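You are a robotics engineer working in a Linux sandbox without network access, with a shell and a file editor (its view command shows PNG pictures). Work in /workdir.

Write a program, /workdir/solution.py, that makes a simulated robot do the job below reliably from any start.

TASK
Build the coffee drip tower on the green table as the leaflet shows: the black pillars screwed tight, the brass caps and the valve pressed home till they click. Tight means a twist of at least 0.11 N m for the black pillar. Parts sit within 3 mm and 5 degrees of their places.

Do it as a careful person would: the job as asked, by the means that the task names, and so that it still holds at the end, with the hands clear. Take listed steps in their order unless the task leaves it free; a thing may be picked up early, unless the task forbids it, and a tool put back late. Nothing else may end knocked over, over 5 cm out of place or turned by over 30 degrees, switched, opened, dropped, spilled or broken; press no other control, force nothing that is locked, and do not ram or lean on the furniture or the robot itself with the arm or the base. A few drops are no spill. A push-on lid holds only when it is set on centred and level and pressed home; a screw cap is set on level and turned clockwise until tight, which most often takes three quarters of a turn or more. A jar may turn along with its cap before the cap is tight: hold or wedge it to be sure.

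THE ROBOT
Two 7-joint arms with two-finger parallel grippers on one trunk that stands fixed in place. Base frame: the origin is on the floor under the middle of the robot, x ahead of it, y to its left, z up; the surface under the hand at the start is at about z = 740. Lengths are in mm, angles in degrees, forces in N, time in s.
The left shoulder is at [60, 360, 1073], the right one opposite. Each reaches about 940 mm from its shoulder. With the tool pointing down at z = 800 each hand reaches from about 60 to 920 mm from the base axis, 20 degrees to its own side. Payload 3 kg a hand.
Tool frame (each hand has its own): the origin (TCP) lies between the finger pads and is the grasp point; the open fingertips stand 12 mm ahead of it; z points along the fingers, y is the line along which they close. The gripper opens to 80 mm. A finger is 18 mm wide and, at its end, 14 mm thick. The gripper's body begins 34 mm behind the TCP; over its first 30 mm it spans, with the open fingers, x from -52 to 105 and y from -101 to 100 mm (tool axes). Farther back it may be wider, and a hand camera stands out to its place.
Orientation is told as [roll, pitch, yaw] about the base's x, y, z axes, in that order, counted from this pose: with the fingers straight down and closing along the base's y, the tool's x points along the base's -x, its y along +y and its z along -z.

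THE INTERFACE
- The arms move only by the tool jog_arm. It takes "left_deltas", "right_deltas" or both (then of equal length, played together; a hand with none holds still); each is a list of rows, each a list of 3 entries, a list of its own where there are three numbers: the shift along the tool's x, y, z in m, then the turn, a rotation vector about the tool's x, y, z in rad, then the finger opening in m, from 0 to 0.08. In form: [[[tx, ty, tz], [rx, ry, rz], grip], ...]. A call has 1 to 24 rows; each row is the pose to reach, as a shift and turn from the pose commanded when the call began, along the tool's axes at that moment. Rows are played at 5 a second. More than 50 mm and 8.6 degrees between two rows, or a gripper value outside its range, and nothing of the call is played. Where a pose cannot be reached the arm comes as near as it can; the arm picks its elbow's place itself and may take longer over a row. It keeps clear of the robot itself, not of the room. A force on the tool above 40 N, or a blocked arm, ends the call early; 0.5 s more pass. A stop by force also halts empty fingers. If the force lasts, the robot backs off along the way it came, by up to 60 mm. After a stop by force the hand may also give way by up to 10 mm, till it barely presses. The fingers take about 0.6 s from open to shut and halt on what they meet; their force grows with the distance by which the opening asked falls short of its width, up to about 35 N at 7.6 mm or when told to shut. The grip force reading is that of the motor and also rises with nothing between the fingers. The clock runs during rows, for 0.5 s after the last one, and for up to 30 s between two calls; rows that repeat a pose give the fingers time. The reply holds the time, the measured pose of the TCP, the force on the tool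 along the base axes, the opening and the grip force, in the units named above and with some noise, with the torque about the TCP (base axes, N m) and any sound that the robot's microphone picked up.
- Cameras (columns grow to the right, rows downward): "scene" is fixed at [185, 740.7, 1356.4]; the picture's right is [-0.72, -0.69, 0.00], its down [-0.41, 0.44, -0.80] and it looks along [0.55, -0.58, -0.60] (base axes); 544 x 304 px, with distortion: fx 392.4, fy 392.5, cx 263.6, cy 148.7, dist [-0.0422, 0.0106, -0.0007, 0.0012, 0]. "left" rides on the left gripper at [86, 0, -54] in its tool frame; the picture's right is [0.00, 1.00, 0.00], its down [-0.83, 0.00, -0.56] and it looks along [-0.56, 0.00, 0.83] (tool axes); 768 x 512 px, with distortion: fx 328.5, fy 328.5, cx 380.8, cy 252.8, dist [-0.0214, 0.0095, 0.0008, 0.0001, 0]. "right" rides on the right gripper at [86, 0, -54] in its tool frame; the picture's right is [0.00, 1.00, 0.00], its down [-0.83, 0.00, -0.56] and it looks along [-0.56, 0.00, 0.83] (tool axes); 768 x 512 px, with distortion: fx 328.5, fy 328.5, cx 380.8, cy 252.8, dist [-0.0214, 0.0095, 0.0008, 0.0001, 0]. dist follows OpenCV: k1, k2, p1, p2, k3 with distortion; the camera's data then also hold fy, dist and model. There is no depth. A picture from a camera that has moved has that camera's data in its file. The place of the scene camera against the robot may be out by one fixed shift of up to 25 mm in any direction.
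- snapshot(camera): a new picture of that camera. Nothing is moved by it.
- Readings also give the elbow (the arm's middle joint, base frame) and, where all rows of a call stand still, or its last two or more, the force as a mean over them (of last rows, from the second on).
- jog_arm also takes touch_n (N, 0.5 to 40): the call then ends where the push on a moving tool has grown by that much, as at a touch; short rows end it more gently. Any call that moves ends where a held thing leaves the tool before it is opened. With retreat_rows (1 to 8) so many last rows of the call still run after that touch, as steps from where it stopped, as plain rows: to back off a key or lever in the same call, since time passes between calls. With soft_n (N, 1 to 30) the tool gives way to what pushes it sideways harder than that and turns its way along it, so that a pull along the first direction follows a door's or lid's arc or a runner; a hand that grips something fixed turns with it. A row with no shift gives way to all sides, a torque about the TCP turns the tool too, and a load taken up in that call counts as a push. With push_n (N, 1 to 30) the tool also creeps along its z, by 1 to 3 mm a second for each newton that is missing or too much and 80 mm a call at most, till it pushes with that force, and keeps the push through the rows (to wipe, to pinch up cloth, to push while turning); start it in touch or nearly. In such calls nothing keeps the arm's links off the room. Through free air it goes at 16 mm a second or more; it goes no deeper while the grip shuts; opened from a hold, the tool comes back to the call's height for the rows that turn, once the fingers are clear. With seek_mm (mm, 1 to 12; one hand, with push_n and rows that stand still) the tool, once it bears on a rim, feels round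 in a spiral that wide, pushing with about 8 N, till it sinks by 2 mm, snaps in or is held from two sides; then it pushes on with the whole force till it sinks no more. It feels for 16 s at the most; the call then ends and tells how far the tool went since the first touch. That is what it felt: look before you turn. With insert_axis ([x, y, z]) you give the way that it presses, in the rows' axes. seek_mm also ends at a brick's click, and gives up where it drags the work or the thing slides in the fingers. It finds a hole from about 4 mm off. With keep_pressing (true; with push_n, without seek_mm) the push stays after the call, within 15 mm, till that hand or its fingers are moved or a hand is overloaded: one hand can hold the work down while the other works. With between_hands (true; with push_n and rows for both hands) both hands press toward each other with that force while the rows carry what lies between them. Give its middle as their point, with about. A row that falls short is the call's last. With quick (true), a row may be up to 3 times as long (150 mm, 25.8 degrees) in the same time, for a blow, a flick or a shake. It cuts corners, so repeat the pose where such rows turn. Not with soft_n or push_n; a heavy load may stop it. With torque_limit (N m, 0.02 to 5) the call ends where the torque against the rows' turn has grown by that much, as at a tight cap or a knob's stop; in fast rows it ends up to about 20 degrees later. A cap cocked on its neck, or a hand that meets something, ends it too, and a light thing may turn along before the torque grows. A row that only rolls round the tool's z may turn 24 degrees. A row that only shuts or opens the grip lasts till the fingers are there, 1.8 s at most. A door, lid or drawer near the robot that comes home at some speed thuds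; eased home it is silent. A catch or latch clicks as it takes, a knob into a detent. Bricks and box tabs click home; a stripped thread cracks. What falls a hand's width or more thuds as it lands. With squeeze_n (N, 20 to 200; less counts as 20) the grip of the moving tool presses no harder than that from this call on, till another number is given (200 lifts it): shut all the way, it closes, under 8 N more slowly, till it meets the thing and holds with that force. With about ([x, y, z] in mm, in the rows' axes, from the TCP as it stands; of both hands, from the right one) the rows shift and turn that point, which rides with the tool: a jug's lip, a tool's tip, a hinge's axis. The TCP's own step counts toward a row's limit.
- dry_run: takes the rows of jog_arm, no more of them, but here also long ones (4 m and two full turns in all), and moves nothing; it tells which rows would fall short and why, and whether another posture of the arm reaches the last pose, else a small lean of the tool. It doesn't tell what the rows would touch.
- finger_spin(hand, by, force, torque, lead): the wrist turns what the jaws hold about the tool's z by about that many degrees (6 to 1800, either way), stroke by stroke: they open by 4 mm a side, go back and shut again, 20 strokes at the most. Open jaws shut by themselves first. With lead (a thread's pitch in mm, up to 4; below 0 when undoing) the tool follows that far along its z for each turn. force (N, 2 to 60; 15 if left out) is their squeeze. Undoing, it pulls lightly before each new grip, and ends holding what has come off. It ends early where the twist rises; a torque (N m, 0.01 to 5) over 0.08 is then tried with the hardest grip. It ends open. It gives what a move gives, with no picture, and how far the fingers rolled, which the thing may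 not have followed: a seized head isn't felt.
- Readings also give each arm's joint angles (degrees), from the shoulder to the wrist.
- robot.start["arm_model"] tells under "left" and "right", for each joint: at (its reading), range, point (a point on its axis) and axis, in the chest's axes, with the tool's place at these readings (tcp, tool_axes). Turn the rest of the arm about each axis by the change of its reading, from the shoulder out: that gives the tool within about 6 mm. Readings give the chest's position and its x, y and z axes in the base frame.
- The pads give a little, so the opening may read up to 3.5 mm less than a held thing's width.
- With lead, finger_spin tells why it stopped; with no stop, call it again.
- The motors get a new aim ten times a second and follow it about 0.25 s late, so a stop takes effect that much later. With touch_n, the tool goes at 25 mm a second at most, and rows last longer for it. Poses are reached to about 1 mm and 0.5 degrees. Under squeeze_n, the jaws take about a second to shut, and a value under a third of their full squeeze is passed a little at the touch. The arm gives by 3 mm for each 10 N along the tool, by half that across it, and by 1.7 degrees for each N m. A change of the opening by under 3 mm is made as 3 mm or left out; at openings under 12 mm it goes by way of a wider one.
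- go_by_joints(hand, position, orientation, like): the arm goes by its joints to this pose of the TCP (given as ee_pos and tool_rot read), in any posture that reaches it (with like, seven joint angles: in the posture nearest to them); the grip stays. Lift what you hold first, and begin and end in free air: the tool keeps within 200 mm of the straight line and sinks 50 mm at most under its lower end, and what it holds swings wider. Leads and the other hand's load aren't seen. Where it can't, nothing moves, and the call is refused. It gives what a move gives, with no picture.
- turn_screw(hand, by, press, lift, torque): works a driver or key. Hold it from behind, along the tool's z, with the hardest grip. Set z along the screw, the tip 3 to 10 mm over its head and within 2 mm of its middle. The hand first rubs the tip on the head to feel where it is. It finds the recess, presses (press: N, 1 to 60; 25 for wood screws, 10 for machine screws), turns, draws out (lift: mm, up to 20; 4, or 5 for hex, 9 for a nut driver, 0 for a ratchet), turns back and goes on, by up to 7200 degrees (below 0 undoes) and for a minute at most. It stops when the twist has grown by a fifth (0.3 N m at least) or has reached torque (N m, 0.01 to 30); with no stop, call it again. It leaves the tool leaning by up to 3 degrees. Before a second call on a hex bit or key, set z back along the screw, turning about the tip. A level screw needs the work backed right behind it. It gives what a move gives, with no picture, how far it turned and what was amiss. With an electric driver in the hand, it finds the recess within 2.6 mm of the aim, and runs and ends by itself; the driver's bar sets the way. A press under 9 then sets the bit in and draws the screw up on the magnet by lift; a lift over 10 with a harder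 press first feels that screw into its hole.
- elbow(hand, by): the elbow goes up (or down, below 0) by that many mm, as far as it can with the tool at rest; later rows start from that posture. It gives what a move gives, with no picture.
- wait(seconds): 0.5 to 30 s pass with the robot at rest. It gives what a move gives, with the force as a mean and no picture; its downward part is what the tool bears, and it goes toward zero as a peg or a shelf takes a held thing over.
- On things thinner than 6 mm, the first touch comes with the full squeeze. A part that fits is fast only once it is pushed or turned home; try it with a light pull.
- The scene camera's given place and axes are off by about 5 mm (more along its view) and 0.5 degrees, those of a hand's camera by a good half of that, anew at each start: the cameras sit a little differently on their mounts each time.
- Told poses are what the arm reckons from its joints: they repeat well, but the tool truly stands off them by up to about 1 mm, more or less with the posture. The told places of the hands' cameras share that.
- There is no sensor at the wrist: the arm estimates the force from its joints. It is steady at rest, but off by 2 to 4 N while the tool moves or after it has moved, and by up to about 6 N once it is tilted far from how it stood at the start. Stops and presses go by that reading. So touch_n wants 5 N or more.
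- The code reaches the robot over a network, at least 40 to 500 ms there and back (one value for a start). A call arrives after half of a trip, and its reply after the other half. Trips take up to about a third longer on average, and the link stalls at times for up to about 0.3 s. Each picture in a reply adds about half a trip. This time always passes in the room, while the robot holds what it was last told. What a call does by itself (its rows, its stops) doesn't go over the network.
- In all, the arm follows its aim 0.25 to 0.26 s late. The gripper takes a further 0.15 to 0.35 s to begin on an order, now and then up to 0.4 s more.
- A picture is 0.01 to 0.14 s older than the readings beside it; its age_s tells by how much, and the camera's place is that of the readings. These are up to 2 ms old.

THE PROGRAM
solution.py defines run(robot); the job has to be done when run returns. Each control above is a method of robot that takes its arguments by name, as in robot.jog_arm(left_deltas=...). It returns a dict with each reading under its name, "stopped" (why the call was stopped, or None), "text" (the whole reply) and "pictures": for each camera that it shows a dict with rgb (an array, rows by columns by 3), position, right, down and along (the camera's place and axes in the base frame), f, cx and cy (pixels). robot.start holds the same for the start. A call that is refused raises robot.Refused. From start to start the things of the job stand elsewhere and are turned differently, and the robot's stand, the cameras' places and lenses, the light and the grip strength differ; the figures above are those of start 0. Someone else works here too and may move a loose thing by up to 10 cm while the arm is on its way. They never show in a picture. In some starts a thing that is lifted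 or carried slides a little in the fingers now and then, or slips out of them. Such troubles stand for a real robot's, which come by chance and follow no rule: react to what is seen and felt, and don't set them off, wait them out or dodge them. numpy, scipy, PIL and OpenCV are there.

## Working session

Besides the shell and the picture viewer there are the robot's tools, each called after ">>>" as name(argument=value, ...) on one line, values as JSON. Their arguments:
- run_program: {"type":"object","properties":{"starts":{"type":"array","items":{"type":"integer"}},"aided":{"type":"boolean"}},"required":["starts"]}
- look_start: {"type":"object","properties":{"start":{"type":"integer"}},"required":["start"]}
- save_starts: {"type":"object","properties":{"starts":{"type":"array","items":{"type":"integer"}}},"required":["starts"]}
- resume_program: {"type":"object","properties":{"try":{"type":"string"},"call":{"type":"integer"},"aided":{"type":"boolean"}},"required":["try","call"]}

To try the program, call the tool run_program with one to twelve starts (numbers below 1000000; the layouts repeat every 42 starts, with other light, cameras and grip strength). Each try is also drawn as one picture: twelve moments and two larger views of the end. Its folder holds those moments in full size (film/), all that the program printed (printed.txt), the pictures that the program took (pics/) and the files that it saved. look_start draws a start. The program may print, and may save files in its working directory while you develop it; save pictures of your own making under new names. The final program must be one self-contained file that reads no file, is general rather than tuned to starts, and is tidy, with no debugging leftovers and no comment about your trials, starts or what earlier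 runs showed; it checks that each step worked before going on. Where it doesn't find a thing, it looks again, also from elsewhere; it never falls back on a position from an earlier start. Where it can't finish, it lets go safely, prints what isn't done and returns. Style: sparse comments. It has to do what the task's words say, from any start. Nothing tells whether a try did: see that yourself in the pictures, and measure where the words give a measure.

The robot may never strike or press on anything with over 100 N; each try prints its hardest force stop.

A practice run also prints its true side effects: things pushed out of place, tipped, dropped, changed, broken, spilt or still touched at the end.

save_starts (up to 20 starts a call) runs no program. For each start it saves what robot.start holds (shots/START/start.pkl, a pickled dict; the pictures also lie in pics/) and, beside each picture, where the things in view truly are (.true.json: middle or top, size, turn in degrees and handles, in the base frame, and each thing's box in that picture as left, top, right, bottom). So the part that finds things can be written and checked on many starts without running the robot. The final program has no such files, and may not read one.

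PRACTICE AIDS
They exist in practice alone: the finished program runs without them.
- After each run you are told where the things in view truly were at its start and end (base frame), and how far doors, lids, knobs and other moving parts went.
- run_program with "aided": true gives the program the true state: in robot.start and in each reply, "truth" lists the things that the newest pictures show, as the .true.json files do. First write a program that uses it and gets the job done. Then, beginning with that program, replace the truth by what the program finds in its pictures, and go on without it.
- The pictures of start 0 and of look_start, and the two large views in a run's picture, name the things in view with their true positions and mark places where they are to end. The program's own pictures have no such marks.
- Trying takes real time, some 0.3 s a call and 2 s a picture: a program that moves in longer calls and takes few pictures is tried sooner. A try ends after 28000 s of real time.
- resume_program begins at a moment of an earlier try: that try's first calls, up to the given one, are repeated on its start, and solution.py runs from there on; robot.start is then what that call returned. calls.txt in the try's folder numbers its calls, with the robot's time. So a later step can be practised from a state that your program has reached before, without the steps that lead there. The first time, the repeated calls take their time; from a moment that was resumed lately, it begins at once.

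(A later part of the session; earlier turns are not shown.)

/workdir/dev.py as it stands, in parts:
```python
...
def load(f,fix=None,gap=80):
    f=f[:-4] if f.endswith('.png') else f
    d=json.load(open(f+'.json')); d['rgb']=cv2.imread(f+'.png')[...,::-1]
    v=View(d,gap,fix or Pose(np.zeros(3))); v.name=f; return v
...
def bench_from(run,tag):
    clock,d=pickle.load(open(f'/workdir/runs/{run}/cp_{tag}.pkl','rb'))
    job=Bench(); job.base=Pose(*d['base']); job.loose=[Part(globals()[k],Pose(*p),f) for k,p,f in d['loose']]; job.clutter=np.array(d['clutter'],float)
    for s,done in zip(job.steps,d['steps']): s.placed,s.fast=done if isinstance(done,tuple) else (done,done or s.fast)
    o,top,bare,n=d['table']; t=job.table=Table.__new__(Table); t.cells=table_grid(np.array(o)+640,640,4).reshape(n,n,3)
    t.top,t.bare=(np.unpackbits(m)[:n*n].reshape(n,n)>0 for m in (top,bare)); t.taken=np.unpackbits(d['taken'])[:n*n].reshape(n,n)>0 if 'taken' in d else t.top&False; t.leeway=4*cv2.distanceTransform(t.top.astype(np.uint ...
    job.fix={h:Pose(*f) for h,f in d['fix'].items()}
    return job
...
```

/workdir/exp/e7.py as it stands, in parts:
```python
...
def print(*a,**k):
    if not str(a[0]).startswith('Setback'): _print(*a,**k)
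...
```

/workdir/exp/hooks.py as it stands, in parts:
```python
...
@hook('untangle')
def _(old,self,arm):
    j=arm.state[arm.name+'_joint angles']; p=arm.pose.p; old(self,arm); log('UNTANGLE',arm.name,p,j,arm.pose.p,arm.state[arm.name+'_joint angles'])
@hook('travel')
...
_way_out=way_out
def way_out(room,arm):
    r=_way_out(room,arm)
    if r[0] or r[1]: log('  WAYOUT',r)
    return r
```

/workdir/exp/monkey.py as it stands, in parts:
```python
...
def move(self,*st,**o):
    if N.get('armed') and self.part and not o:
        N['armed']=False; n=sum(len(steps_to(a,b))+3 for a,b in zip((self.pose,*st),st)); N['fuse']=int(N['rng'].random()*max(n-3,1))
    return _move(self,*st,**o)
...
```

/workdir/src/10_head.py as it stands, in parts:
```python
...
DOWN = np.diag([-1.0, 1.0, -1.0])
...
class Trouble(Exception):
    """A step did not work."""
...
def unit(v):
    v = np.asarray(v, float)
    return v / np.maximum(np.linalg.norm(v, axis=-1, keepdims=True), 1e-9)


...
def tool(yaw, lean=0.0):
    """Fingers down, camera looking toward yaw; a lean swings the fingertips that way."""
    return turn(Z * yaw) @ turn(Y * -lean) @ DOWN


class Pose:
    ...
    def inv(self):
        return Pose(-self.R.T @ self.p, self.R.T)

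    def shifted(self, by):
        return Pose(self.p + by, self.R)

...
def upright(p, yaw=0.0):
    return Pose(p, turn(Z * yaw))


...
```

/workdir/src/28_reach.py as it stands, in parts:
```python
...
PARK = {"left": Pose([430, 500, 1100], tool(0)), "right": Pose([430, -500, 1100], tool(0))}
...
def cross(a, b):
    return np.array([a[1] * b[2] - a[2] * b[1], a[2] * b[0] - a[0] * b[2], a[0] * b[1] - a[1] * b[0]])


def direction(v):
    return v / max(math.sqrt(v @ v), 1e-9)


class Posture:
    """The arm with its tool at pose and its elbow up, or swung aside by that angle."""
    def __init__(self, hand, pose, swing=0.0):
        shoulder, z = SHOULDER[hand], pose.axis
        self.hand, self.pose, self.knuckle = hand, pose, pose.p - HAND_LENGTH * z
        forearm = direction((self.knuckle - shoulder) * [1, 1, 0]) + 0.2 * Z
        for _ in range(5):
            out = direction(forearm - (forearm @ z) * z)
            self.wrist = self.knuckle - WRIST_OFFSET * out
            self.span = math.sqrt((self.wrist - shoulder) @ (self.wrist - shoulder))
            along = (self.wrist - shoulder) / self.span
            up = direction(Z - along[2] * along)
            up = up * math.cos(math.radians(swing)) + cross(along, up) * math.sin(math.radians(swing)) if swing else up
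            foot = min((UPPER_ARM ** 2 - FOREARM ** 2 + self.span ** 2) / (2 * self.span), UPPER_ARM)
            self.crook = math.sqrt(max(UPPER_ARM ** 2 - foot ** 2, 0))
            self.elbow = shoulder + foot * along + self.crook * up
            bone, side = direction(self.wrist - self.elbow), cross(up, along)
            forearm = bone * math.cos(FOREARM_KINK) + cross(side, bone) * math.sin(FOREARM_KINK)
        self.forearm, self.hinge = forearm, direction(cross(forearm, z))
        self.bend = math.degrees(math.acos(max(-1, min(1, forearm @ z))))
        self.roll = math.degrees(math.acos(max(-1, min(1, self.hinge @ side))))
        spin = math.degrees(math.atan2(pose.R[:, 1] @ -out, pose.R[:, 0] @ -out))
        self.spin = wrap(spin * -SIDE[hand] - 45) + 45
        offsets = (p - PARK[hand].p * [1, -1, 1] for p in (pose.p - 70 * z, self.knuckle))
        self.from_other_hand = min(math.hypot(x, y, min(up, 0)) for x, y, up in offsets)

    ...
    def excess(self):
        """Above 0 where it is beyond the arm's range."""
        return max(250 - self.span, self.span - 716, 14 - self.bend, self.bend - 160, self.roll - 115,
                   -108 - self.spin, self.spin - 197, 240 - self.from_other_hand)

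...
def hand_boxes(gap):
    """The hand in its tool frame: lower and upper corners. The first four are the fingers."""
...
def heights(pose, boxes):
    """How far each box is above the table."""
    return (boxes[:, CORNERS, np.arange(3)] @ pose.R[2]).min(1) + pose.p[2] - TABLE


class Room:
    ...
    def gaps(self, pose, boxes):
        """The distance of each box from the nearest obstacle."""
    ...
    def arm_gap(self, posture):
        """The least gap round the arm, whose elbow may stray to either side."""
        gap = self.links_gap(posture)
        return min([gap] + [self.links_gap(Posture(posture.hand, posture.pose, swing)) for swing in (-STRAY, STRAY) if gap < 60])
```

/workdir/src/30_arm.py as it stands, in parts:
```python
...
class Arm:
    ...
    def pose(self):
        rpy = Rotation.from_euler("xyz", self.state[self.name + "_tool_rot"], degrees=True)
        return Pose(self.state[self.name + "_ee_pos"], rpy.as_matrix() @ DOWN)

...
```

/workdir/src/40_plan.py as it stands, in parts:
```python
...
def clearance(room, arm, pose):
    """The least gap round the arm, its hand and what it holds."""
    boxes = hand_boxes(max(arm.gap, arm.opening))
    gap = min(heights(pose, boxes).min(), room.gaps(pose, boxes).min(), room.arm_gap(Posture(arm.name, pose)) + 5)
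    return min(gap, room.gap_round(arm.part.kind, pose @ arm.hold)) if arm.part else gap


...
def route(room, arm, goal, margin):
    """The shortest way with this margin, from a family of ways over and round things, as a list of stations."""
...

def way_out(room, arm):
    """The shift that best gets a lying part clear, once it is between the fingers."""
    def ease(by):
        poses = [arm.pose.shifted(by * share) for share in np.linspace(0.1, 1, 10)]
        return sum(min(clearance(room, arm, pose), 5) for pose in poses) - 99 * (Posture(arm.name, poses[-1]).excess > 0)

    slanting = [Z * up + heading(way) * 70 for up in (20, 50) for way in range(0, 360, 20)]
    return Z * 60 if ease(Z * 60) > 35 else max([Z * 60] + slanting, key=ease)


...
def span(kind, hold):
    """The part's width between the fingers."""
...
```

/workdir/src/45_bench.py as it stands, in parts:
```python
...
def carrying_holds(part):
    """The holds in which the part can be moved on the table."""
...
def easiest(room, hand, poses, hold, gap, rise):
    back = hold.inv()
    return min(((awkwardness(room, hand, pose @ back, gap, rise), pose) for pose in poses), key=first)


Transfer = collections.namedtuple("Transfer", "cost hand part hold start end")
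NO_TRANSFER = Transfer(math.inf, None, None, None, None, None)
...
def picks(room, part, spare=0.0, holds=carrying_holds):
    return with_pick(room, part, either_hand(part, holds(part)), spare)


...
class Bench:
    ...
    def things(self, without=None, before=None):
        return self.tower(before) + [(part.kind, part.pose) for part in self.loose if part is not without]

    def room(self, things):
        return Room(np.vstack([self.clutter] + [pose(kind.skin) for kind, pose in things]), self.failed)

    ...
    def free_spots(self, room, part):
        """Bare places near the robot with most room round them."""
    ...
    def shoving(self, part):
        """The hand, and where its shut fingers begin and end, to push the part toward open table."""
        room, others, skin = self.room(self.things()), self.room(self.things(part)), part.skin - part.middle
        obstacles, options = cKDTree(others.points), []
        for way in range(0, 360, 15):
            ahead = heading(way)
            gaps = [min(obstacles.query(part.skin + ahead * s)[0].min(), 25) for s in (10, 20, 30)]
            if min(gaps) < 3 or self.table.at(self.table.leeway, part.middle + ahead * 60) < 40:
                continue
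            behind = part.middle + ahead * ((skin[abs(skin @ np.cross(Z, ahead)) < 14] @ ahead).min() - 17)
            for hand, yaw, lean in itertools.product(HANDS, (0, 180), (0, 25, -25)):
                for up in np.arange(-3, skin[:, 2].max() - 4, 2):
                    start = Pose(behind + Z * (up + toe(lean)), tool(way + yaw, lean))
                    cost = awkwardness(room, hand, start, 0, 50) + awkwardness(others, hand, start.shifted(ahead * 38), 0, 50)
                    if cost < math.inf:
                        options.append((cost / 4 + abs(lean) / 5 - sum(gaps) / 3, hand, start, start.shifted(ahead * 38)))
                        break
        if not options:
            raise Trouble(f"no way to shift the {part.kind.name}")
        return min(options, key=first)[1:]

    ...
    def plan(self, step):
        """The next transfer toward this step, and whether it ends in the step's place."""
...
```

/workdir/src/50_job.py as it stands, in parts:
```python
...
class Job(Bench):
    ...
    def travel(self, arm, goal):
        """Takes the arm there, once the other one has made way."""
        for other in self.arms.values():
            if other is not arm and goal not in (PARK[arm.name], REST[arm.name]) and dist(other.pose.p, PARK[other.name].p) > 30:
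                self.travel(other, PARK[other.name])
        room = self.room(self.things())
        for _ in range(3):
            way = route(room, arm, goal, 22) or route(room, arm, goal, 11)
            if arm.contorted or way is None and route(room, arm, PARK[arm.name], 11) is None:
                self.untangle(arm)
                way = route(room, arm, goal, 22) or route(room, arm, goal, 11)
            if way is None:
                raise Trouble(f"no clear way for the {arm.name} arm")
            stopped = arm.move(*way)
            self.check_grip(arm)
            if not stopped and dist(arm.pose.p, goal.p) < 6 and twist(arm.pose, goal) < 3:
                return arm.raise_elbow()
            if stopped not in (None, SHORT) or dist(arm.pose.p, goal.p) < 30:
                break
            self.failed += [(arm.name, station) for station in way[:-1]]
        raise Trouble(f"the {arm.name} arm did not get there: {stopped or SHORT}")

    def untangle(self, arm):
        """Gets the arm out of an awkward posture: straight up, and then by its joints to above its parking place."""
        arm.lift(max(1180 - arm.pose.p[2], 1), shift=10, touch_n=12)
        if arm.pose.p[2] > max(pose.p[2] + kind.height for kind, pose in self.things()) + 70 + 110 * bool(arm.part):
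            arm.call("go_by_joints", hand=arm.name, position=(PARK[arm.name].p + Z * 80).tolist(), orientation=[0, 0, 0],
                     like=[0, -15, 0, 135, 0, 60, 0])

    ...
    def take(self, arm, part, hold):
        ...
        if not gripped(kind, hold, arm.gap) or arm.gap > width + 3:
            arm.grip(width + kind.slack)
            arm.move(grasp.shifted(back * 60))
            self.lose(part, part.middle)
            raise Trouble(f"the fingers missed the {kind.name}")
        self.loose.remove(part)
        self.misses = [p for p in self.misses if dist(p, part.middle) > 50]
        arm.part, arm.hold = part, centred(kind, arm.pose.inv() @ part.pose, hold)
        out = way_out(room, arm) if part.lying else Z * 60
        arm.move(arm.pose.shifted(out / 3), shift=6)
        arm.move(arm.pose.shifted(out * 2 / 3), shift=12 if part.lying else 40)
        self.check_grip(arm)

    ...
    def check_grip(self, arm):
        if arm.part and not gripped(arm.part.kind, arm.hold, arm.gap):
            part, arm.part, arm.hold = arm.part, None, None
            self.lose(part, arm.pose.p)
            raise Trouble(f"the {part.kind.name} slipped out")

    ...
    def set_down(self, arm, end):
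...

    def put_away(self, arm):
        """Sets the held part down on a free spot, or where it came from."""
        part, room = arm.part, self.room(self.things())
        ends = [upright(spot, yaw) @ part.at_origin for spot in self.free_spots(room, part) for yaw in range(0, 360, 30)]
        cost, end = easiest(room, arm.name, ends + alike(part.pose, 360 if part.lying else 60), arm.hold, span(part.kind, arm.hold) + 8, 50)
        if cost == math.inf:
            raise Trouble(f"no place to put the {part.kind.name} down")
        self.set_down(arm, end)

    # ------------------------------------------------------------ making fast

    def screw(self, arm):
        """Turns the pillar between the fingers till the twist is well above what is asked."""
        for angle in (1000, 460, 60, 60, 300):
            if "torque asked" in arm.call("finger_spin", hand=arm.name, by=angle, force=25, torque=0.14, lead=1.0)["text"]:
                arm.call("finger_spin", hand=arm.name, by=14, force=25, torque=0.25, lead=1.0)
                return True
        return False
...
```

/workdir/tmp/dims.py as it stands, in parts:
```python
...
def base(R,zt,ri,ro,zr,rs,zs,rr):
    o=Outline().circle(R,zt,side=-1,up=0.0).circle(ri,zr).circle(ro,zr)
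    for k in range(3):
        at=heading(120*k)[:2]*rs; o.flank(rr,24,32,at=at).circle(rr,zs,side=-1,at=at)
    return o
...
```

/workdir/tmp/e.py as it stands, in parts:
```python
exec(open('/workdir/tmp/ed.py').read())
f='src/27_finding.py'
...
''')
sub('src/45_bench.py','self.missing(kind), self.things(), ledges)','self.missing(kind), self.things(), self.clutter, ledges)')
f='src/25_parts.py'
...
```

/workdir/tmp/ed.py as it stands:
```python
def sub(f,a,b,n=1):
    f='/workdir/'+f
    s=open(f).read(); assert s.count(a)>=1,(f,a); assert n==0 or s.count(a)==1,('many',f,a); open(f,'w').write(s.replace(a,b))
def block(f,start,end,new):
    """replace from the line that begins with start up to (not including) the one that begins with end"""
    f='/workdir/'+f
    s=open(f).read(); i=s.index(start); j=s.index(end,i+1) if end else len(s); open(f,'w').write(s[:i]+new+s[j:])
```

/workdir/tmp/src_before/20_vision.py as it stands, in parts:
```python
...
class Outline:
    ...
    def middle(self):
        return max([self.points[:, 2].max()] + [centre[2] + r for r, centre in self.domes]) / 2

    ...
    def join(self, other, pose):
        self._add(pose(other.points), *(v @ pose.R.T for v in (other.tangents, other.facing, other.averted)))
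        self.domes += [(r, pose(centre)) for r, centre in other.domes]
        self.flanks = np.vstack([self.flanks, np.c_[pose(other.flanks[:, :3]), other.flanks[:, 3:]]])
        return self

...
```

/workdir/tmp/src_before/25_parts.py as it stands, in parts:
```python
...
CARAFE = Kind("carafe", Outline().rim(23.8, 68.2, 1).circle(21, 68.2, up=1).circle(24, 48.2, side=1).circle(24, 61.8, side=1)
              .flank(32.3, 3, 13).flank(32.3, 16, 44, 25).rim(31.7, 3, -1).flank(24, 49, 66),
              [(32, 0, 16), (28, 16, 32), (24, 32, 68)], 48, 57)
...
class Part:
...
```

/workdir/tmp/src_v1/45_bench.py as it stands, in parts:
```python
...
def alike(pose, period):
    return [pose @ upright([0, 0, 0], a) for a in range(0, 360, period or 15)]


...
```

View /workdir/tmp/m.png

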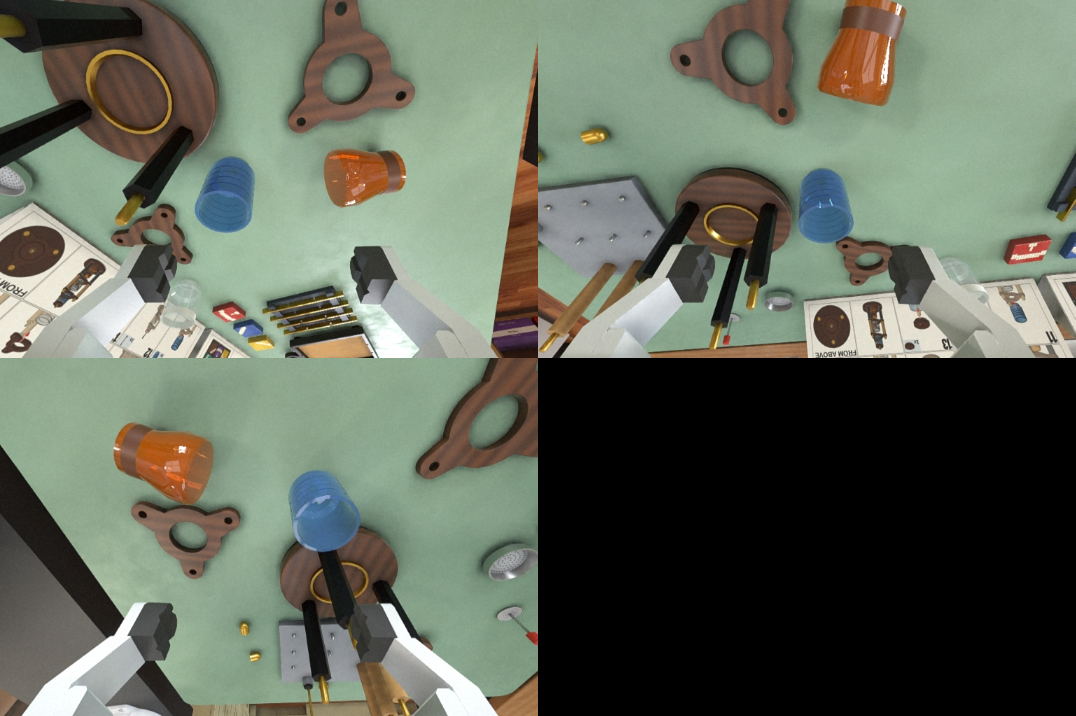

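```bash
cd /workdir && cat > tmp/t21.py <<'E'
exec(open('/workdir/dev.py').read())
job=bench_from('049_start48','s1')
p=Part(CARAFE,Pose(*pickle.load(open('tmp/car48.pkl','rb')))); job.loose.append(p)
now=job.room(job.things(p))
for h,c in carrying_holds(p):
    g=p.pose@h.inv(); boxes=hand_boxes(64)
    P=Posture('left',g)
    print(g.p,g.axis,'h',heights(g,boxes).round(0),'gaps',now.gaps(g,boxes).min().round(),'ex %.0f'%P.excess,np.round([P.span,P.bend,P.roll,P.spin]),'arm %.0f'%now.arm_gap(P))
c=job.clutter; print(c[np.hypot(*(c[:,:2]-p.middle[:2]).T)<130])
E
python3 tmp/t21.py | cut -c1-220 | head -40
```

```text
[379.49 352.46 768.97] [-0.  0. -1.] h [ 17.  17.  34.  34.  63. 104.  70.  74.  95. 133.] gaps 21.0 ex 65 [251.   1. 180. 202.] arm 70
[379.49 352.46 768.97] [ 0. -0. -1.] h [ 17.  17.  34.  34.  63. 104.  70.  74.  95. 133.] gaps 21.0 ex 65 [251.   1. 180.  22.] arm 70
[378.93 352.7  768.91] [ 0.16 -0.07 -0.98] h [ 16.  16.  32.  32.  59.  97.  74.  54.  81. 117.] gaps 20.0 ex 56 [239.  15. 171.  52.] arm 70
[378.93 352.7  768.91] [ 0.16 -0.07 -0.98] h [ 16.  16.  32.  32.  59.  97.  60.  86.  97. 117.] gaps 20.0 ex 56 [ 239.   15.  171. -128.] arm 70
[378.39 352.94 768.76] [ 0.31 -0.14 -0.94] h [14. 14. 30. 30. 54. 88. 77. 34. 66. 99.] gaps 20.0 ex 33 [325.  11. 148. 159.] arm 70
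[378.39 352.94 768.76] [ 0.31 -0.14 -0.94] h [14. 14. 30. 30. 54. 88. 49. 96. 97. 99.] gaps 20.0 ex 33 [325.  11. 148. -21.] arm 70
[377.98 353.11 768.56] [ 0.43 -0.19 -0.88] h [14. 14. 28. 28. 50. 80. 78. 17. 53. 83.] gaps 20.0 ex 36 [305.  20. 151. 171.] arm 70
[377.98 353.11 768.56] [ 0.43 -0.19 -0.88] h [ 14.  14.  28.  28.  50.  80.  40. 103.  96.  83.] gaps 20.0 ex 36 [305.  20. 151.  -9.] arm 70
[377.65 353.26 768.33] [ 0.53 -0.23 -0.82] h [13. 13. 26. 26. 45. 71. 78.  3. 41. 68.] gaps 20.0 ex 37 [285.  30. 152. 175.] arm 70
[377.65 353.26 768.33] [ 0.53 -0.23 -0.82] h [ 13.  13.  26.  26.  45.  71.  32. 107.  93.  68.] gaps 20.0 ex 37 [285.  30. 152.  -5.] arm 70
[377.34 353.39 768.07] [ 0.61 -0.27 -0.74] h [ 13.  13.  25.  25.  41.  62.  77. -11.  28.  52.] gaps 18.0 ex 36 [267.  40. 151. 178.] arm 70
[377.34 353.39 768.07] [ 0.61 -0.27 -0.74] h [ 13.  13.  25.  25.  41.  62.  24. 110.  90.  52.] gaps 18.0 ex 36 [267.  40. 151.  -2.] arm 70
[377.07 353.51 767.76] [ 0.69 -0.3  -0.66] h [ 13.  13.  23.  23.  36.  53.  76. -25.  16.  36.] gaps 17.0 ex 34 [252.  51. 149. 181.] arm 70
[377.07 353.51 767.76] [ 0.69 -0.3  -0.66] h [ 13.  13.  23.  23.  36.  53.  15. 112.  85.  36.] gaps 17.0 ex 34 [252.  51. 149.   1.] arm 70
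[]
```

```bash
cd /workdir && python3 - <<'E'
import pickle
s=pickle.load(open('shots/0/start.pkl','rb'))
M=s['arm_model']['left']
for k,v in M.items(): print(k,v)
E
cat exp/e8.py | head -20
```

```text
at [3.35, -16.46, 5.66, 137.9, 1.91, 58.57, 7.84]
range [[-164.0, 164.0], [-99.0, 99.0], [-164.0, 164.0], [6.0, 174.0], [-164.0, 164.0], [-33.0, 179.0], [-209.0, 119.0]]
point [[60.0, 360.0, 0.0], [60.0, 360.0, 0.0], [-29.4, 365.2, 303.0], [48.7, 352.5, 326.3], [415.4, 299.6, 195.9], [415.4, 299.6, 195.9], [502.5, 287.6, 88.8]]
axis [[0.0, 0.0, -1.0], [0.0584, 0.9983, 0.0], [0.2829, -0.0166, -0.959], [0.1525, 0.9879, 0.0279], [-0.8447, 0.1156, 0.5226], [0.1354, 0.9908, -0.0005], [0.0014, 0.0003, 1.0]]
slides [False, False, False, False, False, False, False]
tcp [502.3, 287.6, -11.2]
tool_axes [[-1.0, -0.0011, 0.0014], [-0.0011, 1.0, -0.0003], [-0.0014, -0.0003, -1.0]]
def run(robot):
    np.set_printoptions(precision=1,suppress=True)
    s=dict(robot.start); r=robot.wait(seconds=0.5); s.update(r); h='right'
    a=Arm(robot,h,s)
    def say(t):
        P=Posture(h,a.pose); print(t,s['clock'],a.pose.p,s[h+'_joint angles'],s[h+'_elbow'],'model',P.elbow,[l for l in s['text'].split('\n') if not l.startswith(('chest','left','right','clock','truth','stops so far'))])
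    say('hover'); a.lift(60); say('up')
    a.call('elbow',hand=h,by=100); say('elbow')
    a.lift(-60); say('hover'); a.lift(-25); say('-25'); a.lift(-33,shift=5,touch_n=9); say('grasp'); a.lift(120); say('up')
```

```bash
cd /workdir && cp -r src tmp/src_ctx7 && cat tmp/ed.py && python3 - <<'E'
exec(open('/workdir/tmp/ed.py').read())
f='src/28_reach.py'
sub(f,'''        forearm = direction((self.knuckle - shoulder) * [1, 1, 0]) + 0.2 * Z
        for _ in range(5):
            out = direction(forearm - (forearm @ z) * z)
''','''        ahead = (self.knuckle - shoulder) * [1, 1, 0]
        forearm = direction(ahead) + 0.2 * Z
        # Close under the shoulder, with the tool upright, the wrist can bend the other way.
        self.tucked = z[2] < -0.998 and ahead @ ahead < 400 ** 2 and pose.p[2] < 900
        for _ in range(5):
            out = direction(ahead if self.tucked else forearm - (forearm @ z) * z)
''')
sub(f,'''        self.forearm, self.hinge = forearm, direction(cross(forearm, z))
        self.bend = math.degrees(math.acos(max(-1, min(1, forearm @ z))))
''','''        self.forearm, self.hinge = forearm, direction(cross(out, z))
        self.bend = math.degrees(math.atan2(forearm @ out, forearm @ z))
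''')
sub(f,"14 - self.bend, self.bend - 160","(-20 if self.tucked else 14) - self.bend, self.bend - 160")
E
python3 tmp/t21.py | cut -c1-220 | head -6; cat > tmp/t22.py <<'E'
exec(open('/workdir/dev.py').read())
new=Posture
ns={}; exec(''.join(open(f).read() for f in sorted(glob.glob('/workdir/tmp/src_ctx7/*.py'))),ns); old=ns['Posture']
rng=np.random.default_rng(0); n=0; bad=0
for i in range(20000):
    p=Pose(rng.uniform([300,-500,750],[900,500,1200]),tool(rng.uniform(0,360),rng.choice([0,0,10,-20,35,-45])))
    a,b=old('left',p),new('left',p)
    if a.excess<0:
        n+=1
        if abs(a.excess-b.excess)>1 and b.excess>0 or abs(a.strain-b.strain)>.2: bad+=1; print(p.p,p.axis,a.bend,b.bend,a.roll,b.roll) if bad<8 else 0
print(n,bad)
for r in range(240,440,20): P=new('left',Pose([60+r,360,769],tool(0))); print(r,round(P.bend),round(P.roll),round(P.span),round(P.excess),round(P.strain,1), round(old('left',P.pose).excess))
E
python3 tmp/t22.py
```

```text
def sub(f,a,b,n=1):
    f='/workdir/'+f
    s=open(f).read(); assert s.count(a)>=1,(f,a); assert n==0 or s.count(a)==1,('many',f,a); open(f,'w').write(s.replace(a,b))
def block(f,start,end,new):
    """replace from the line that begins with start up to (not including) the one that begins with end"""
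    f='/workdir/'+f
    s=open(f).read(); i=s.index(start); j=s.index(end,i+1) if end else len(s); open(f,'w').write(s[:i]+new+s[j:])
[379.49 352.46 768.97] [-0.  0. -1.] h [ 17.  17.  34.  34.  63. 104.  70.  74.  95. 133.] gaps 21.0 ex 5 [251.  -1.   0. 202.] arm 70
[379.49 352.46 768.97] [ 0. -0. -1.] h [ 17.  17.  34.  34.  63. 104.  70.  74.  95. 133.] gaps 21.0 ex -1 [251.  -1.   0.  22.] arm 70
[378.93 352.7  768.91] [ 0.16 -0.07 -0.98] h [ 16.  16.  32.  32.  59.  97.  74.  54.  81. 117.] gaps 20.0 ex 25 [239. -11.  39.  52.] arm 70
[378.93 352.7  768.91] [ 0.16 -0.07 -0.98] h [ 16.  16.  32.  32.  59.  97.  60.  86.  97. 117.] gaps 20.0 ex 25 [ 239.  -11.   39. -128.] arm 70
[378.39 352.94 768.76] [ 0.31 -0.14 -0.94] h [14. 14. 30. 30. 54. 88. 77. 34. 66. 99.] gaps 20.0 ex 28 [325.  11. 143. 159.] arm 70
[378.39 352.94 768.76] [ 0.31 -0.14 -0.94] h [14. 14. 30. 30. 54. 88. 49. 96. 97. 99.] gaps 20.0 ex 28 [325.  11. 143. -21.] arm 70
[738.1   58.85 761.11] [ 0.41 -0.58 -0.71] 21.12322069710393 20.615474986306886 103.1121209833055 90.80326166222015
[793.07  52.8  772.32] [ 0.46 -0.54 -0.71] 17.890332838568543 15.892316292245084 97.58592811122656 70.84586508334183
[884.68 488.19 778.99] [ 0.58  0.41 -0.71] 18.05644644752157 16.743496021538192 80.86814477615384 59.46181628176619
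[805.34 334.79 967.36] [ 0.66  0.26 -0.71] 15.492617275137603 14.388892015329622 80.00661647145844 58.67152114424384
[ 561.84 -130.61  788.21] [ 0.18 -0.54 -0.82] 14.327106717459216 11.140545200447741 98.22041753857452 59.97468675521792
[657.82 -56.58 751.51] [ 0.71  0.   -0.71] 24.44541374020994 24.266585133496076 99.51114262928262 92.78681512956932
[ 496.71 -110.89  824.6 ] [ 0.55 -0.16 -0.82] 16.223582919005008 14.926675949747798 96.09056232601736 73.41276329029442
9213 86
240 -10 0 180 70 20.2 70
260 -8 0 197 53 16.8 65
280 -5 0 215 35 13.9 65
300 -3 0 233 17 11.3 65
320 -1 0 251 -1 9.0 65
340 1 0 270 -20 7.1 13
360 4 0 289 -24 5.5 10
380 6 0 308 -26 4.3 8
400 8 0 327 6 3.5 6
420 10 0 346 4 2.9 4
```

```bash
cd /workdir && python3 - <<'E'
exec(open('/workdir/tmp/ed.py').read())
f='src/28_reach.py'
sub(f,"ahead @ ahead < 400 ** 2","ahead @ ahead < 470 ** 2")
sub(f,'''        self.forearm, self.hinge = forearm, direction(cross(out, z))
        self.bend = math.degrees(math.atan2(forearm @ out, forearm @ z))
''','''        self.forearm, self.hinge = forearm, direction(cross(out if self.tucked else forearm, z))
        self.bend = math.degrees(math.copysign(math.acos(max(-1, min(1, forearm @ z))), forearm @ out if self.tucked else 1))
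''')
f='src/45_bench.py'
sub(f,'''        obstacles, options = cKDTree(others.points), []
''','''        obstacles, options = cKDTree(others.points), []
        inward = np.clip(part.middle, [470, -280, 0], [720, 280, 2000]) - part.middle
''')
sub(f,"options.append((cost / 4 + abs(lean) / 5 - sum(gaps) / 3, hand","options.append((cost / 4 + abs(lean) / 5 - sum(gaps) / 3 - 15 * unit(inward) @ ahead, hand")
E
python3 tmp/t22.py | tail -12; cat >> tmp/t21.py <<'E'
t=time.time(); tr,final=job.plan([s for s in job.steps if not s.done][0]); print(tr.cost,tr.hand,tr.hold.inv().p,(tr.start@tr.hold.inv()).axis,tr.end.p,tr.end.axis,final,time.time()-t)
h,a,b=job.shoving(p); print(h,a.p,a.axis,b.p-a.p)
E
python3 tmp/t21.py | tail -2
```

```text
9213 0
240 -10 0 180 70 20.2 70
260 -8 0 197 53 16.8 65
280 -5 0 215 35 13.9 65
300 -3 0 233 17 11.3 65
320 -1 0 251 -1 9.0 65
340 1 0 270 -20 7.1 13
360 4 0 289 -24 5.5 10
380 6 0 308 -26 4.3 8
400 8 0 327 -28 3.5 6
420 10 0 346 -30 2.9 4
[377.07 353.51 767.76] [ 0.69 -0.3  -0.66] h [ 13.  13.  23.  23.  36.  53.  15. 112.  85.  36.] gaps 17.0 ex 34 [252.  51. 149.   1.] arm 70
[]Traceback (most recent call last):
  File "/workdir/tmp/t21.py", line 10, in <module>
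    t=time.time(); tr,final=job.plan([s for s in job.steps if not s.done][0]); print(tr.cost,tr.hand,tr.hold.inv().p,(tr.start@tr.hold.inv()).axis,tr.end.p,tr.end.axis,final,time.time()-t)
                            ~~~~~~~~^^^^^^^^^^^^^^^^^^^^^^^^^^^^^^^^^^^^^^^^^
  File "<string>", line 1586, in plan
Trouble: no way to take and place the carafe
```

```bash
cd /workdir && grep -n "state s\|MONKEY" runs/049_start46/log.txt | tr '\n' ';' | cut -c1-1200; echo; awk '/state s9/{f=1} f' runs/049_start46/log.txt | cut -c1-210 | head -70
```

```text
44:MONKEY carafe [ 561.1   86.2 1050.5] clock 538.8;47:-- state s1;64:MONKEY carafe [ 627.1   14.4 1012.9] clock 624.1;67:-- state s2;78:MONKEY walnut ring [656.7  15.4 934.2] clock 661.3;81:-- state s3;100:MONKEY grounds glass [ 626.5   15.  1023.5] clock 732.8;103:-- state s4;113:MONKEY stem filter [606.2 -61.5 990.1] clock 772.8;116:-- state s5;143:MONKEY stem filter [406.3 309.1 832.9] clock 906.3;146:-- state s6;154:MONKEY stem filter [576.9 252.7 832.9] clock 950.9;157:-- state s7;185:-- state s8;211:MONKEY beech pillar [ 579.    88.5 1017.5] clock 1179.5;214:-- state s9;225:-- state s10;

-- state s9
SEEK [ 579.    88.5 1017.5]
  refresh 3 base [-0.6 -0.9] 0.1 forgot []
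  in seat False []
  stock 3 True [('beech pillar', [594.0, 163.0, 751.0], 90, 0.73, 'T[595.0, 163.0, 751.0] tilt 90')]
PLAN beech pillar left cost 11.3 pick [594.4 162.6 751.2] 53/-35 stage [610.  285.2 740. ] -105/55 4.9s
  likeness 0.72 [595.  162.6 751.2] T[595.0, 163.0, 751.0] tilt 90 d049
  took: moved [0.5 0.1 0. ] gap 20.0 hold [ 1.3 -0.  -0.2] [0. 0. 0.]
    [jog_arm left 1221s] stopped in row 22 (left hand): the held thing left the tool; the commanded pose is now the measured one z 871.9 F [2.6 0.7 0.6] gap 0.0
  travel failed the beech pillar slipped out [611.7 279.9 871.9] [611.2 289.8 877. ] [ 2.7 -2.3 13.9] [-28.4, 31.7, 25.1, 114.4, 42.1, 62.3, -123.6] model [538.  75.  51. 143.] [ 291.3  389.3 1301.7] [278.9, 43
!! TROUBLE the beech pillar slipped out
-- state s10
SEEK [611.7 279.9 871.9]
  refresh 3 base [-0.1  0.6] -0.0 forgot []
  stock 3 True [('beech pillar', [637.0, 236.0, 751.0], 90, 0.69, 'T[638.0, 236.0, 751.0] tilt 90')]
PLAN beech pillar left cost 15.5 pick [637.2 235.7 751.2] 156/28 stage [400.   15.8 740. ] -60/-62 3.4s
  likeness 0.78 [637.9 235.5 751.2] T[638.0, 236.0, 751.0] tilt 90 d050
  took: moved [ 0.6 -0.2  0. ] gap 19.8 hold [ 0.   0.  -1.3] [0. 0. 0.]
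  hold [ 0.1 -0.4  1.4] [-0.5 -0.3  0. ] score 0.74 gap 19.8 [400.   16.9 849.4] tilt 0.6 T[400.0, 18.0, 850.0] tilt 1 d051
    [jog_arm left 1265s] touch z 813.4 F [ 2.3 -0.2 -0.2] gap 19.8
== checkpoint 16 clock 1268.8 wall 1381
PLAN beech pillar right cost 1.6 pick [400.  166.4 799.1] 60/-0 put 3/-0 3.6s
  likeness 0.79 [401.2 165.  799.1] T[401.0, 165.0, 799.0] tilt 0 d052
  took: moved [ 1.2 -1.4  0. ] gap 20.0 hold [ 0.7  0.  -0.8] [0. 0. 0.]
  hold [ 1.2 -0.5 -1.3] [-1.1 -0.   0. ] score 0.79 gap 20.0 [607.9  72.1 982.4] tilt 1.1 T[609.0, 72.0, 982.0] tilt 1 d053
  tower [628.9  16. ] -11.5 guides [-0.1  0.1] 0.0 score 0.73 0.67 d054
    [jog_arm right 1298s] touch z 982.1 F [0.3 0.1 1.1] gap 20.0
  hold [-0.  -0.   0.1] [ 0.3  0.2 -0. ] score 0.80 gap 20.0 [610.9  70.4 981.7] tilt 0.3 T[612.0, 70.0, 980.0] tilt 1 d055
  tower [629.2  16. ] -11.4 guides [-0.   0.2] 0.0 score 0.72 0.65 d056
    [jog_arm right 1308s] touch z 968.2 F [-0.2 -0.4  3.4] gap 20.0
  inserted: short 1.4
  seat 0.80 [-0.1 -0. ] base [628.9  15.9] -11.4 T[610.0, 71.0, 933.0] tilt 0 d057
== checkpoint 17 clock 1311.2 wall 1432
PLAN beech pillar right cost 1.6 pick [400.   15.8 799.1] 45/-0 put 34/-0 1.5s
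  likeness 0.79 [401.2  16.5 799.1] T[401.0, 17.0, 799.0] tilt 0 d058
  took: moved [1.2 0.7 0. ] gap 20.0 hold [0.2 0.  0.5] [0. 0. 0.]
  hold [ 0.8 -0.5 -1.1] [-0.2  0.1  0. ] score 0.79 gap 20.0 [590.6 -29.4 981.8] tilt 0.4 T[591.0, -29.0, 981.0] tilt 1 d059
  tower [628.6  16.3] -11.4 guides [-0.1 -0.4] -0.0 score 0.73 0.68 d060
    [jog_arm right 1332s] touch z 982.8 F [-1.  -1.2  1.3] gap 20.0
  hold [ 0.1 -0.   0. ] [ 0.1  0.7 -0. ] score 0.79 gap 20.0 [590.4 -28.1 982.2] tilt 0.6 T[591.0, -28.0, 982.0] tilt 1 d061
  tower [628.3  16.6] -11.4 guides [-0.1 -0.4] -0.0 score 0.73 0.68 d062
    [jog_arm right 1342s] touch z 969.4 F [-0.1  0.2  1.8] gap 20.0
  inserted: short 1.1
  seat 0.81 [-0.2 -0.2] base [628.5  15.9] -11.4 T[590.0, -28.0, 933.0] tilt 0 d063
== checkpoint 18 clock 1345.5 wall 1473
PLAN walnut ring left cost 6.6 pick [712.6  60.6 759.4] -128/30 put 19/12 0.5s
  likeness 0.81 [712.4  60.4 759.4] T[724.0, 52.0, 757.0] tilt 21 d064
  took: moved [-0.2 -0.3  0. ] gap 18.2 hold [-0.   0.  -0.3] [0. 0. 0.]
    [jog_arm left 1376s] heard: thud z 1071.1 F [ 1.  -0.1 -1.2] gap 15.6
UNTANGLE left [691.4  80.7 833.4] [20.1, 54.9, -4.6, 68.8, 29.5, 79.1, -118.8] [ 689.8   81.  1143.1] [13.9, 53.5, 4.4, 26.7, 24.5, 117.9, -99.1]
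  hold [0. 0. 0.] [0. 0. 0.] score 0.22 gap 15.6 [ 629.4   15.5 1032.9] tilt 0.2 T[613.0, 26.0, 1034.0] tilt 52 d065
  tower [627.5  15.2] -11.2 guides [-0.  0.] 0.1 score 0.69 0.75 d066
  hold [-6.5 -0.   2.2] [ 2.2 22.3 -5.4] score 0.74 gap 15.1 [ 628.3   15.4 1029.4] tilt 22.6 T[613.0, 27.0, 1028.0] tilt 30 d067
  tower [627.4  15. ] -11.0 guides [0.1 0.1] 0.2 score 0.65 0.62 d068
!! TROUBLE the walnut ring has tipped in the fingers
!! TROUBLE no place to put the walnut ring down
!! TROUBLE no place to put the walnut ring down
!! TROUBLE no place to put the walnut ring down
!! TROUBLE no place to put the walnut ring down
!! TROUBLE no place to put the walnut ring down
!! TROUBLE no place to put the walnut ring down
!! TROUBLE no place to put the walnut ring down
!! TROUBLE no place to put the walnut ring down
!! TROUBLE no place to put the walnut ring down
!! TROUBLE no place to put the walnut ring down
!! TROUBLE no place to put the walnut ring down
!! TROUBLE no place to put the walnut ring down
!! TROUBLE no place to put the walnut ring down
!! TROUBLE no place to put the walnut ring down
!! TROUBLE no place to put the walnut ring down
```

```bash
cd /workdir && cat > tmp/t21.py <<'E'
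exec(open('/workdir/dev.py').read())
job=bench_from('049_start48','s1')
p=Part(CARAFE,Pose(*pickle.load(open('tmp/car48.pkl','rb')))); job.loose.append(p)
now=job.room(job.things(p))
print([(t.hand,t.cost) for t in picks(now,p,8)])
h=carrying_holds(p)[1][0]; g=p.pose@h.inv()
for up in (0,20,40,60): P=Posture('left',g.shifted(Z*up)); print(P.span,P.excess)
try: t=time.time(); tr,final=job.plan([s for s in job.steps if not s.done][0]); print(tr.cost,tr.hand,tr.hold.inv().p,(tr.start@tr.hold.inv()).axis,tr.end.p,tr.end.axis,final,time.time()-t)
except Trouble as e: print(e)
h,a,b=job.shoving(p); print(h,a.p,a.axis,b.p-a.p)
t=job.table; xs=t.cells[t.top]; print(xs.min(0),xs.max(0))
E
python3 tmp/t21.py
```

```text
[]
251.08662167455853 -1.086621674558529
244.05570222165056 5.944297778349437
238.49922429614537 11.500775703854629
234.52201217118863 15.477987828811365
no way to take and place the carafe
left [347.99 357.32 788.68] [-0.41  0.11 -0.91] [36.71 -9.84  0.  ]
[ 220.06 -282.97  740.  ] [1016.06  801.03  740.  ]
```

```bash
cd /workdir && python3 - <<'E'
exec(open('/workdir/tmp/ed.py').read())
f='src/28_reach.py'
sub(f,'''        return max(250 - self.span, self.span - 716, (-20 if self.tucked else 14) - self.bend, self.bend - 160, self.roll - 115,
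''','''        span, bend = (222, -20) if self.tucked else (250, 14)
        return max(span - self.span, self.span - 716, bend - self.bend, self.bend - 160, self.roll - 115,
''')
E
python3 tmp/t21.py; cat > tmp/t23.py <<'E'
exec(open('/workdir/dev.py').read())
job=bench_from('049_start46','18')
step=[s for s in job.steps if not s.done][0]
tr,final=job.plan(step); print(tr.cost,tr.hand,tr.part.tilt,tr.part.pose.p,tr.part.pose.axis,job.base.p,[(p.kind.name,p.middle) for p in job.loose])
class A: pass
a=A(); a.name=tr.hand; a.part=tr.part; a.hold=tr.hold; a.gap=18; a.opening=0; g=tr.start@tr.hold.inv(); a.pose=g
room=job.room(job.things(tr.part))
print(g.p,g.axis,[round(clearance(room,a,g.shifted(Z*u))) for u in range(0,300,15)])
print(way_out(room,a))
a.pose=g.shifted(Z*60); print(way_out(room,a))
goal=(tr.end@tr.hold.inv()).shifted(Z*step.rise)
print(route(room,a,goal,22),route(room,a,goal,11),route(room,a,PARK[a.name],11))
E
python3 tmp/t23.py
```

```text
[('left', np.float64(10.027481282154923))]
251.08662167455853 -19.269141997288337
244.05570222165056 -22.055702221650563
238.49922429614537 -16.49922429614537
234.52201217118863 -12.522012171188635
17.6605809543518 left [-3.46 -0.   57.48] [ 0. -0. -1.] [ 400.   -228.75  774.04] [ 0.    0.99 -0.15] False 1.6385998725891113
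left [347.99 357.32 788.68] [-0.41  0.11 -0.91] [36.71 -9.84  0.  ]
[ 220.06 -282.97  740.  ] [1016.06  801.03  740.  ]
6.557778546956298 left 21.420898148053286 [710.92  59.9  754.72] [0.33 0.15 0.93] [628.51  15.89 740.  ] [('drip tank', array([766.58, 322.07, 779.05])), ('tank cover', array([491.51, 194.91, 748.6 ])), ('drip valve', array([ 503.85, -282.25,  812.2 ])), ('brass cap', array([ 747.51, -189.99,  748.  ])), ('brass cap', array([ 741.44, -118.37,  748.  ])), ('brass cap', array([ 629.96, -381.32,  748.  ])), ('walnut ring', array([712.59,  60.63, 759.38]))]
[691.98  81.64 774.29] [-0.44 -0.31 -0.84] [-1, 1, 5, 6, 10, 0, 0, 1, 0, 2, 0, 12, 12, 12, 12, 18, 23, 34, 46, 60]
[ 0.  0. 60.]
[12.16 68.94 20.  ]
None None None
```

```bash
cd /workdir && python3 - <<'E'
exec(open('/workdir/tmp/ed.py').read())
f='src/40_plan.py'
sub(f,'''def way_out(room, arm):
    """The shift that best gets a lying part clear, once it is between the fingers."""''','''def way_out(room, arm, margin):
    """The shift that best gets the hand and its load clear of a tight spot."""''')
sub(f,"min(clearance(room, arm, pose), 5)","min(clearance(room, arm, pose), margin)")
sub(f,"if ease(Z * 60) > 35 else","if ease(Z * 60) > 10 * margin - 15 else")
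f='src/50_job.py'
sub(f,"out = way_out(room, arm) if part.lying else Z * 60","out = way_out(room, arm, 5) if part.tilt > 8 else Z * 60")
sub(f,"self.untangle(arm)\n","self.untangle(arm, room)\n")
block(f,"    def untangle(","        if arm.pose.p[2] > max(pose.p[2]",'''    def untangle(self, arm, room):
        """Gets the arm out of a tight spot or an awkward posture: up, and then by its joints to above its parking place."""
        for _ in range(10):
            if arm.pose.p[2] < 1150:
                arm.move(arm.pose.shifted(way_out(room, arm, 14)), shift=10, touch_n=12)
        self.check_grip(arm)
''')
block(f,"    def put_away(","    # ------------------------------------------------------------ making fast",'''    def put_away(self, arm):
        """Sets the held part down on a free spot or where it came from; failing that, just as it hangs in the fingers."""
        part, room = arm.part, self.room(self.things())
        spots = [upright(spot, yaw) for spot in self.free_spots(room, part) for yaw in range(0, 360, 30)]
        hanging = Pose(np.zeros(3), DOWN) @ arm.hold
        hanging = hanging.shifted(Z * max(14, -hanging(part.kind.skin)[:, 2].min()))
        for ends in ([spot @ part.at_origin for spot in spots] + alike(part.pose, 360 if part.lying else 60), [spot @ hanging for spot in spots]):
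            cost, end = easiest(room, arm.name, ends, arm.hold, span(part.kind, arm.hold) + 8, 50)
            if cost < math.inf:
                return self.set_down(arm, end)
        raise Trouble(f"no place to put the {part.kind.name} down")

''')
sub('src/45_bench.py',"for pose in poses), key=first)\n\n\nTransfer","for pose in poses), key=first, default=(math.inf, None))\n\n\nTransfer")
sub('exp/hooks.py','''def _(old,self,arm):
    j=arm.state[arm.name+'_joint angles']; p=arm.pose.p; old(self,arm);''','''def _(old,self,arm,room):
    j=arm.state[arm.name+'_joint angles']; p=arm.pose.p; old(self,arm,room);''')
sub('exp/hooks.py','''def way_out(room,arm):
    r=_way_out(room,arm)''','''def way_out(room,arm,m):
    r=_way_out(room,arm,m)''')
E
sed -i 's/way_out(room,a)/way_out(room,a,5)/' tmp/t23.py; cat >> tmp/t23.py <<'E'
for _ in range(10):
    if a.pose.p[2]<1150: w=way_out(room,a,14); print(w,[round(clearance(room,a,a.pose.shifted(w*s))) for s in (.2,.4,.6,.8,1)]); a.pose=a.pose.shifted(w)
E
python3 tmp/t23.py | tail -8; awk '/state s1/{f=1} f' runs/049_start44/log.txt | cut -c1-230 | head -60
```

```text
[12.16 68.94 20.  ] [9, 14, 24, 26, 23]
[ 0.  0. 60.] [27, 29, 34, 36, 41]
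[ 0.  0. 60.] [46, 48, 51, 51, 51]
[ 0.  0. 60.] [54, 59, 62, 68, 75]
[ 0.  0. 60.] [75, 75, 75, 75, 75]
[12.16 68.94 20.  ] [75, 75, 75, 75, 50]
[-12.16  68.94  20.  ] [50, 50, 50, 50, 50]
[-12.16  68.94  20.  ] [50, 50, 50, 50, 50]
-- state s1
SEEK [ 639.6  140.8 1007.5]
  refresh 3 base [ 0.2 -0. ] -0.1 forgot []
  in seat False []
  stock 3 True [('stem filter', [732.0, 269.0, 752.0], 103, 0.7, 'T[731.0, 269.0, 752.0] tilt 103')]
PLAN stem filter left cost 10.1 pick [731.6 269.1 752.3] 46/-10 stage [ 412.7 -123.3  758.1] -60/-10 1.6s
  likeness 0.72 [731.5 269.4 752.3] T[731.0, 269.0, 752.0] tilt 103 d034
  took: moved [-0.2  0.4  0. ] gap 11.6 hold [-0.1 -0.  -0.8] [0. 0. 0.]
    [jog_arm left 764s] heard: thud z 914.1 F [ 1.4  2.  -0.1] gap 23.6
MONKEY stem filter [552.9 247.6 914.2] clock 765.1
  travel failed the stem filter slipped out [552.9 247.6 914.2] [390.4 -84.7 805.4] [-4.1  8.6 46.1] [5.1, 7.2, 7.8, 135.3, -2.1, 38.5, 0.7] model [505.  42.   2.   5.] [ 195.9  175.6 1305.8] [179.0, 338.0, 1375.9]
!! TROUBLE the stem filter slipped out
-- state s2
SEEK [552.9 247.6 914.2]
  refresh 3 base [0.  0.5] -0.0 forgot []
  stock 3 False []
  refresh 8 base [ 0.  -0.6] -0.0 forgot []
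  in seat False []
  stock 8 False []
  elbow left crook 157 off 68 -> 55 [-0.1  0.2 -0.8]
  refresh 3 base [-0.  0.] 0.0 forgot []
  stock 3 False []
  refresh 3 base [0.1 0.6] -0.0 forgot []
  stock 3 False []
  refresh 3 base [-0.2 -0.3] 0.0 forgot []
  stock 3 True [('stem filter', [745.0, 499.0, 777.0], 56, 0.52, 'T[564.0, 274.0, 752.0] tilt 103')]
PLAN stem filter left cost 9.9 pick [745.2 499.  776.6] 26/10 stage [670.  438.9 748. ] 0/-20 1.3s
  likeness 0.42 [748.  505.7 776.6] T[564.0, 274.0, 752.0] tilt 103 d035
!! TROUBLE the fingers missed the stem filter
-- state s3
SEEK [748.  505.7 776.6]
  refresh 3 base [0. 0.] 0.0 forgot []
  stock 3 True [('stem filter', [778.0, 554.0, 764.0], 103, 0.4, 'T[564.0, 274.0, 752.0] tilt 103')]
PLAN stem filter left cost 16.1 pick [777.8 553.9 764.3] 3/-10 stage [ 412.7 -123.1  758.1] -60/-10 1.8s
  likeness 0.22 [778.7 544.8 764.3] T[564.0, 274.0, 752.0] tilt 103 d036
!! TROUBLE the stem filter is not where it was
-- state s4
SEEK [778.7 544.8 764.3]
  refresh 3 base [0. 0.] 0.0 forgot []
  stock 3 True [('stem filter', [779.0, 542.0, 758.0], 94, 0.49, 'T[564.0, 274.0, 752.0] tilt 103')]
!! TROUBLE no way to take and place the stem filter
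!! TROUBLE no way to shift the stem filter
!! TROUBLE no way to take and place the stem filter
!! TROUBLE no way to shift the stem filter
!! TROUBLE no way to take and place the stem filter
!! TROUBLE no way to shift the stem filter
!! TROUBLE no way to take and place the stem filter
!! TROUBLE no way to shift the stem filter
!! TROUBLE no way to take and place the stem filter
!! TROUBLE no way to shift the stem filter
!! TROUBLE no way to take and place the stem filter
!! TROUBLE no way to shift the stem filter
!! TROUBLE no way to take and place the stem filter
!! TROUBLE no way to shift the stem filter
!! TROUBLE no way to take and place the stem filter
!! TROUBLE no way to shift the stem filter
!! TROUBLE no way to take and place the stem filter
  elbow left crook 314 off 145 -> 85 [ 0.2  0.  -0.3]
```

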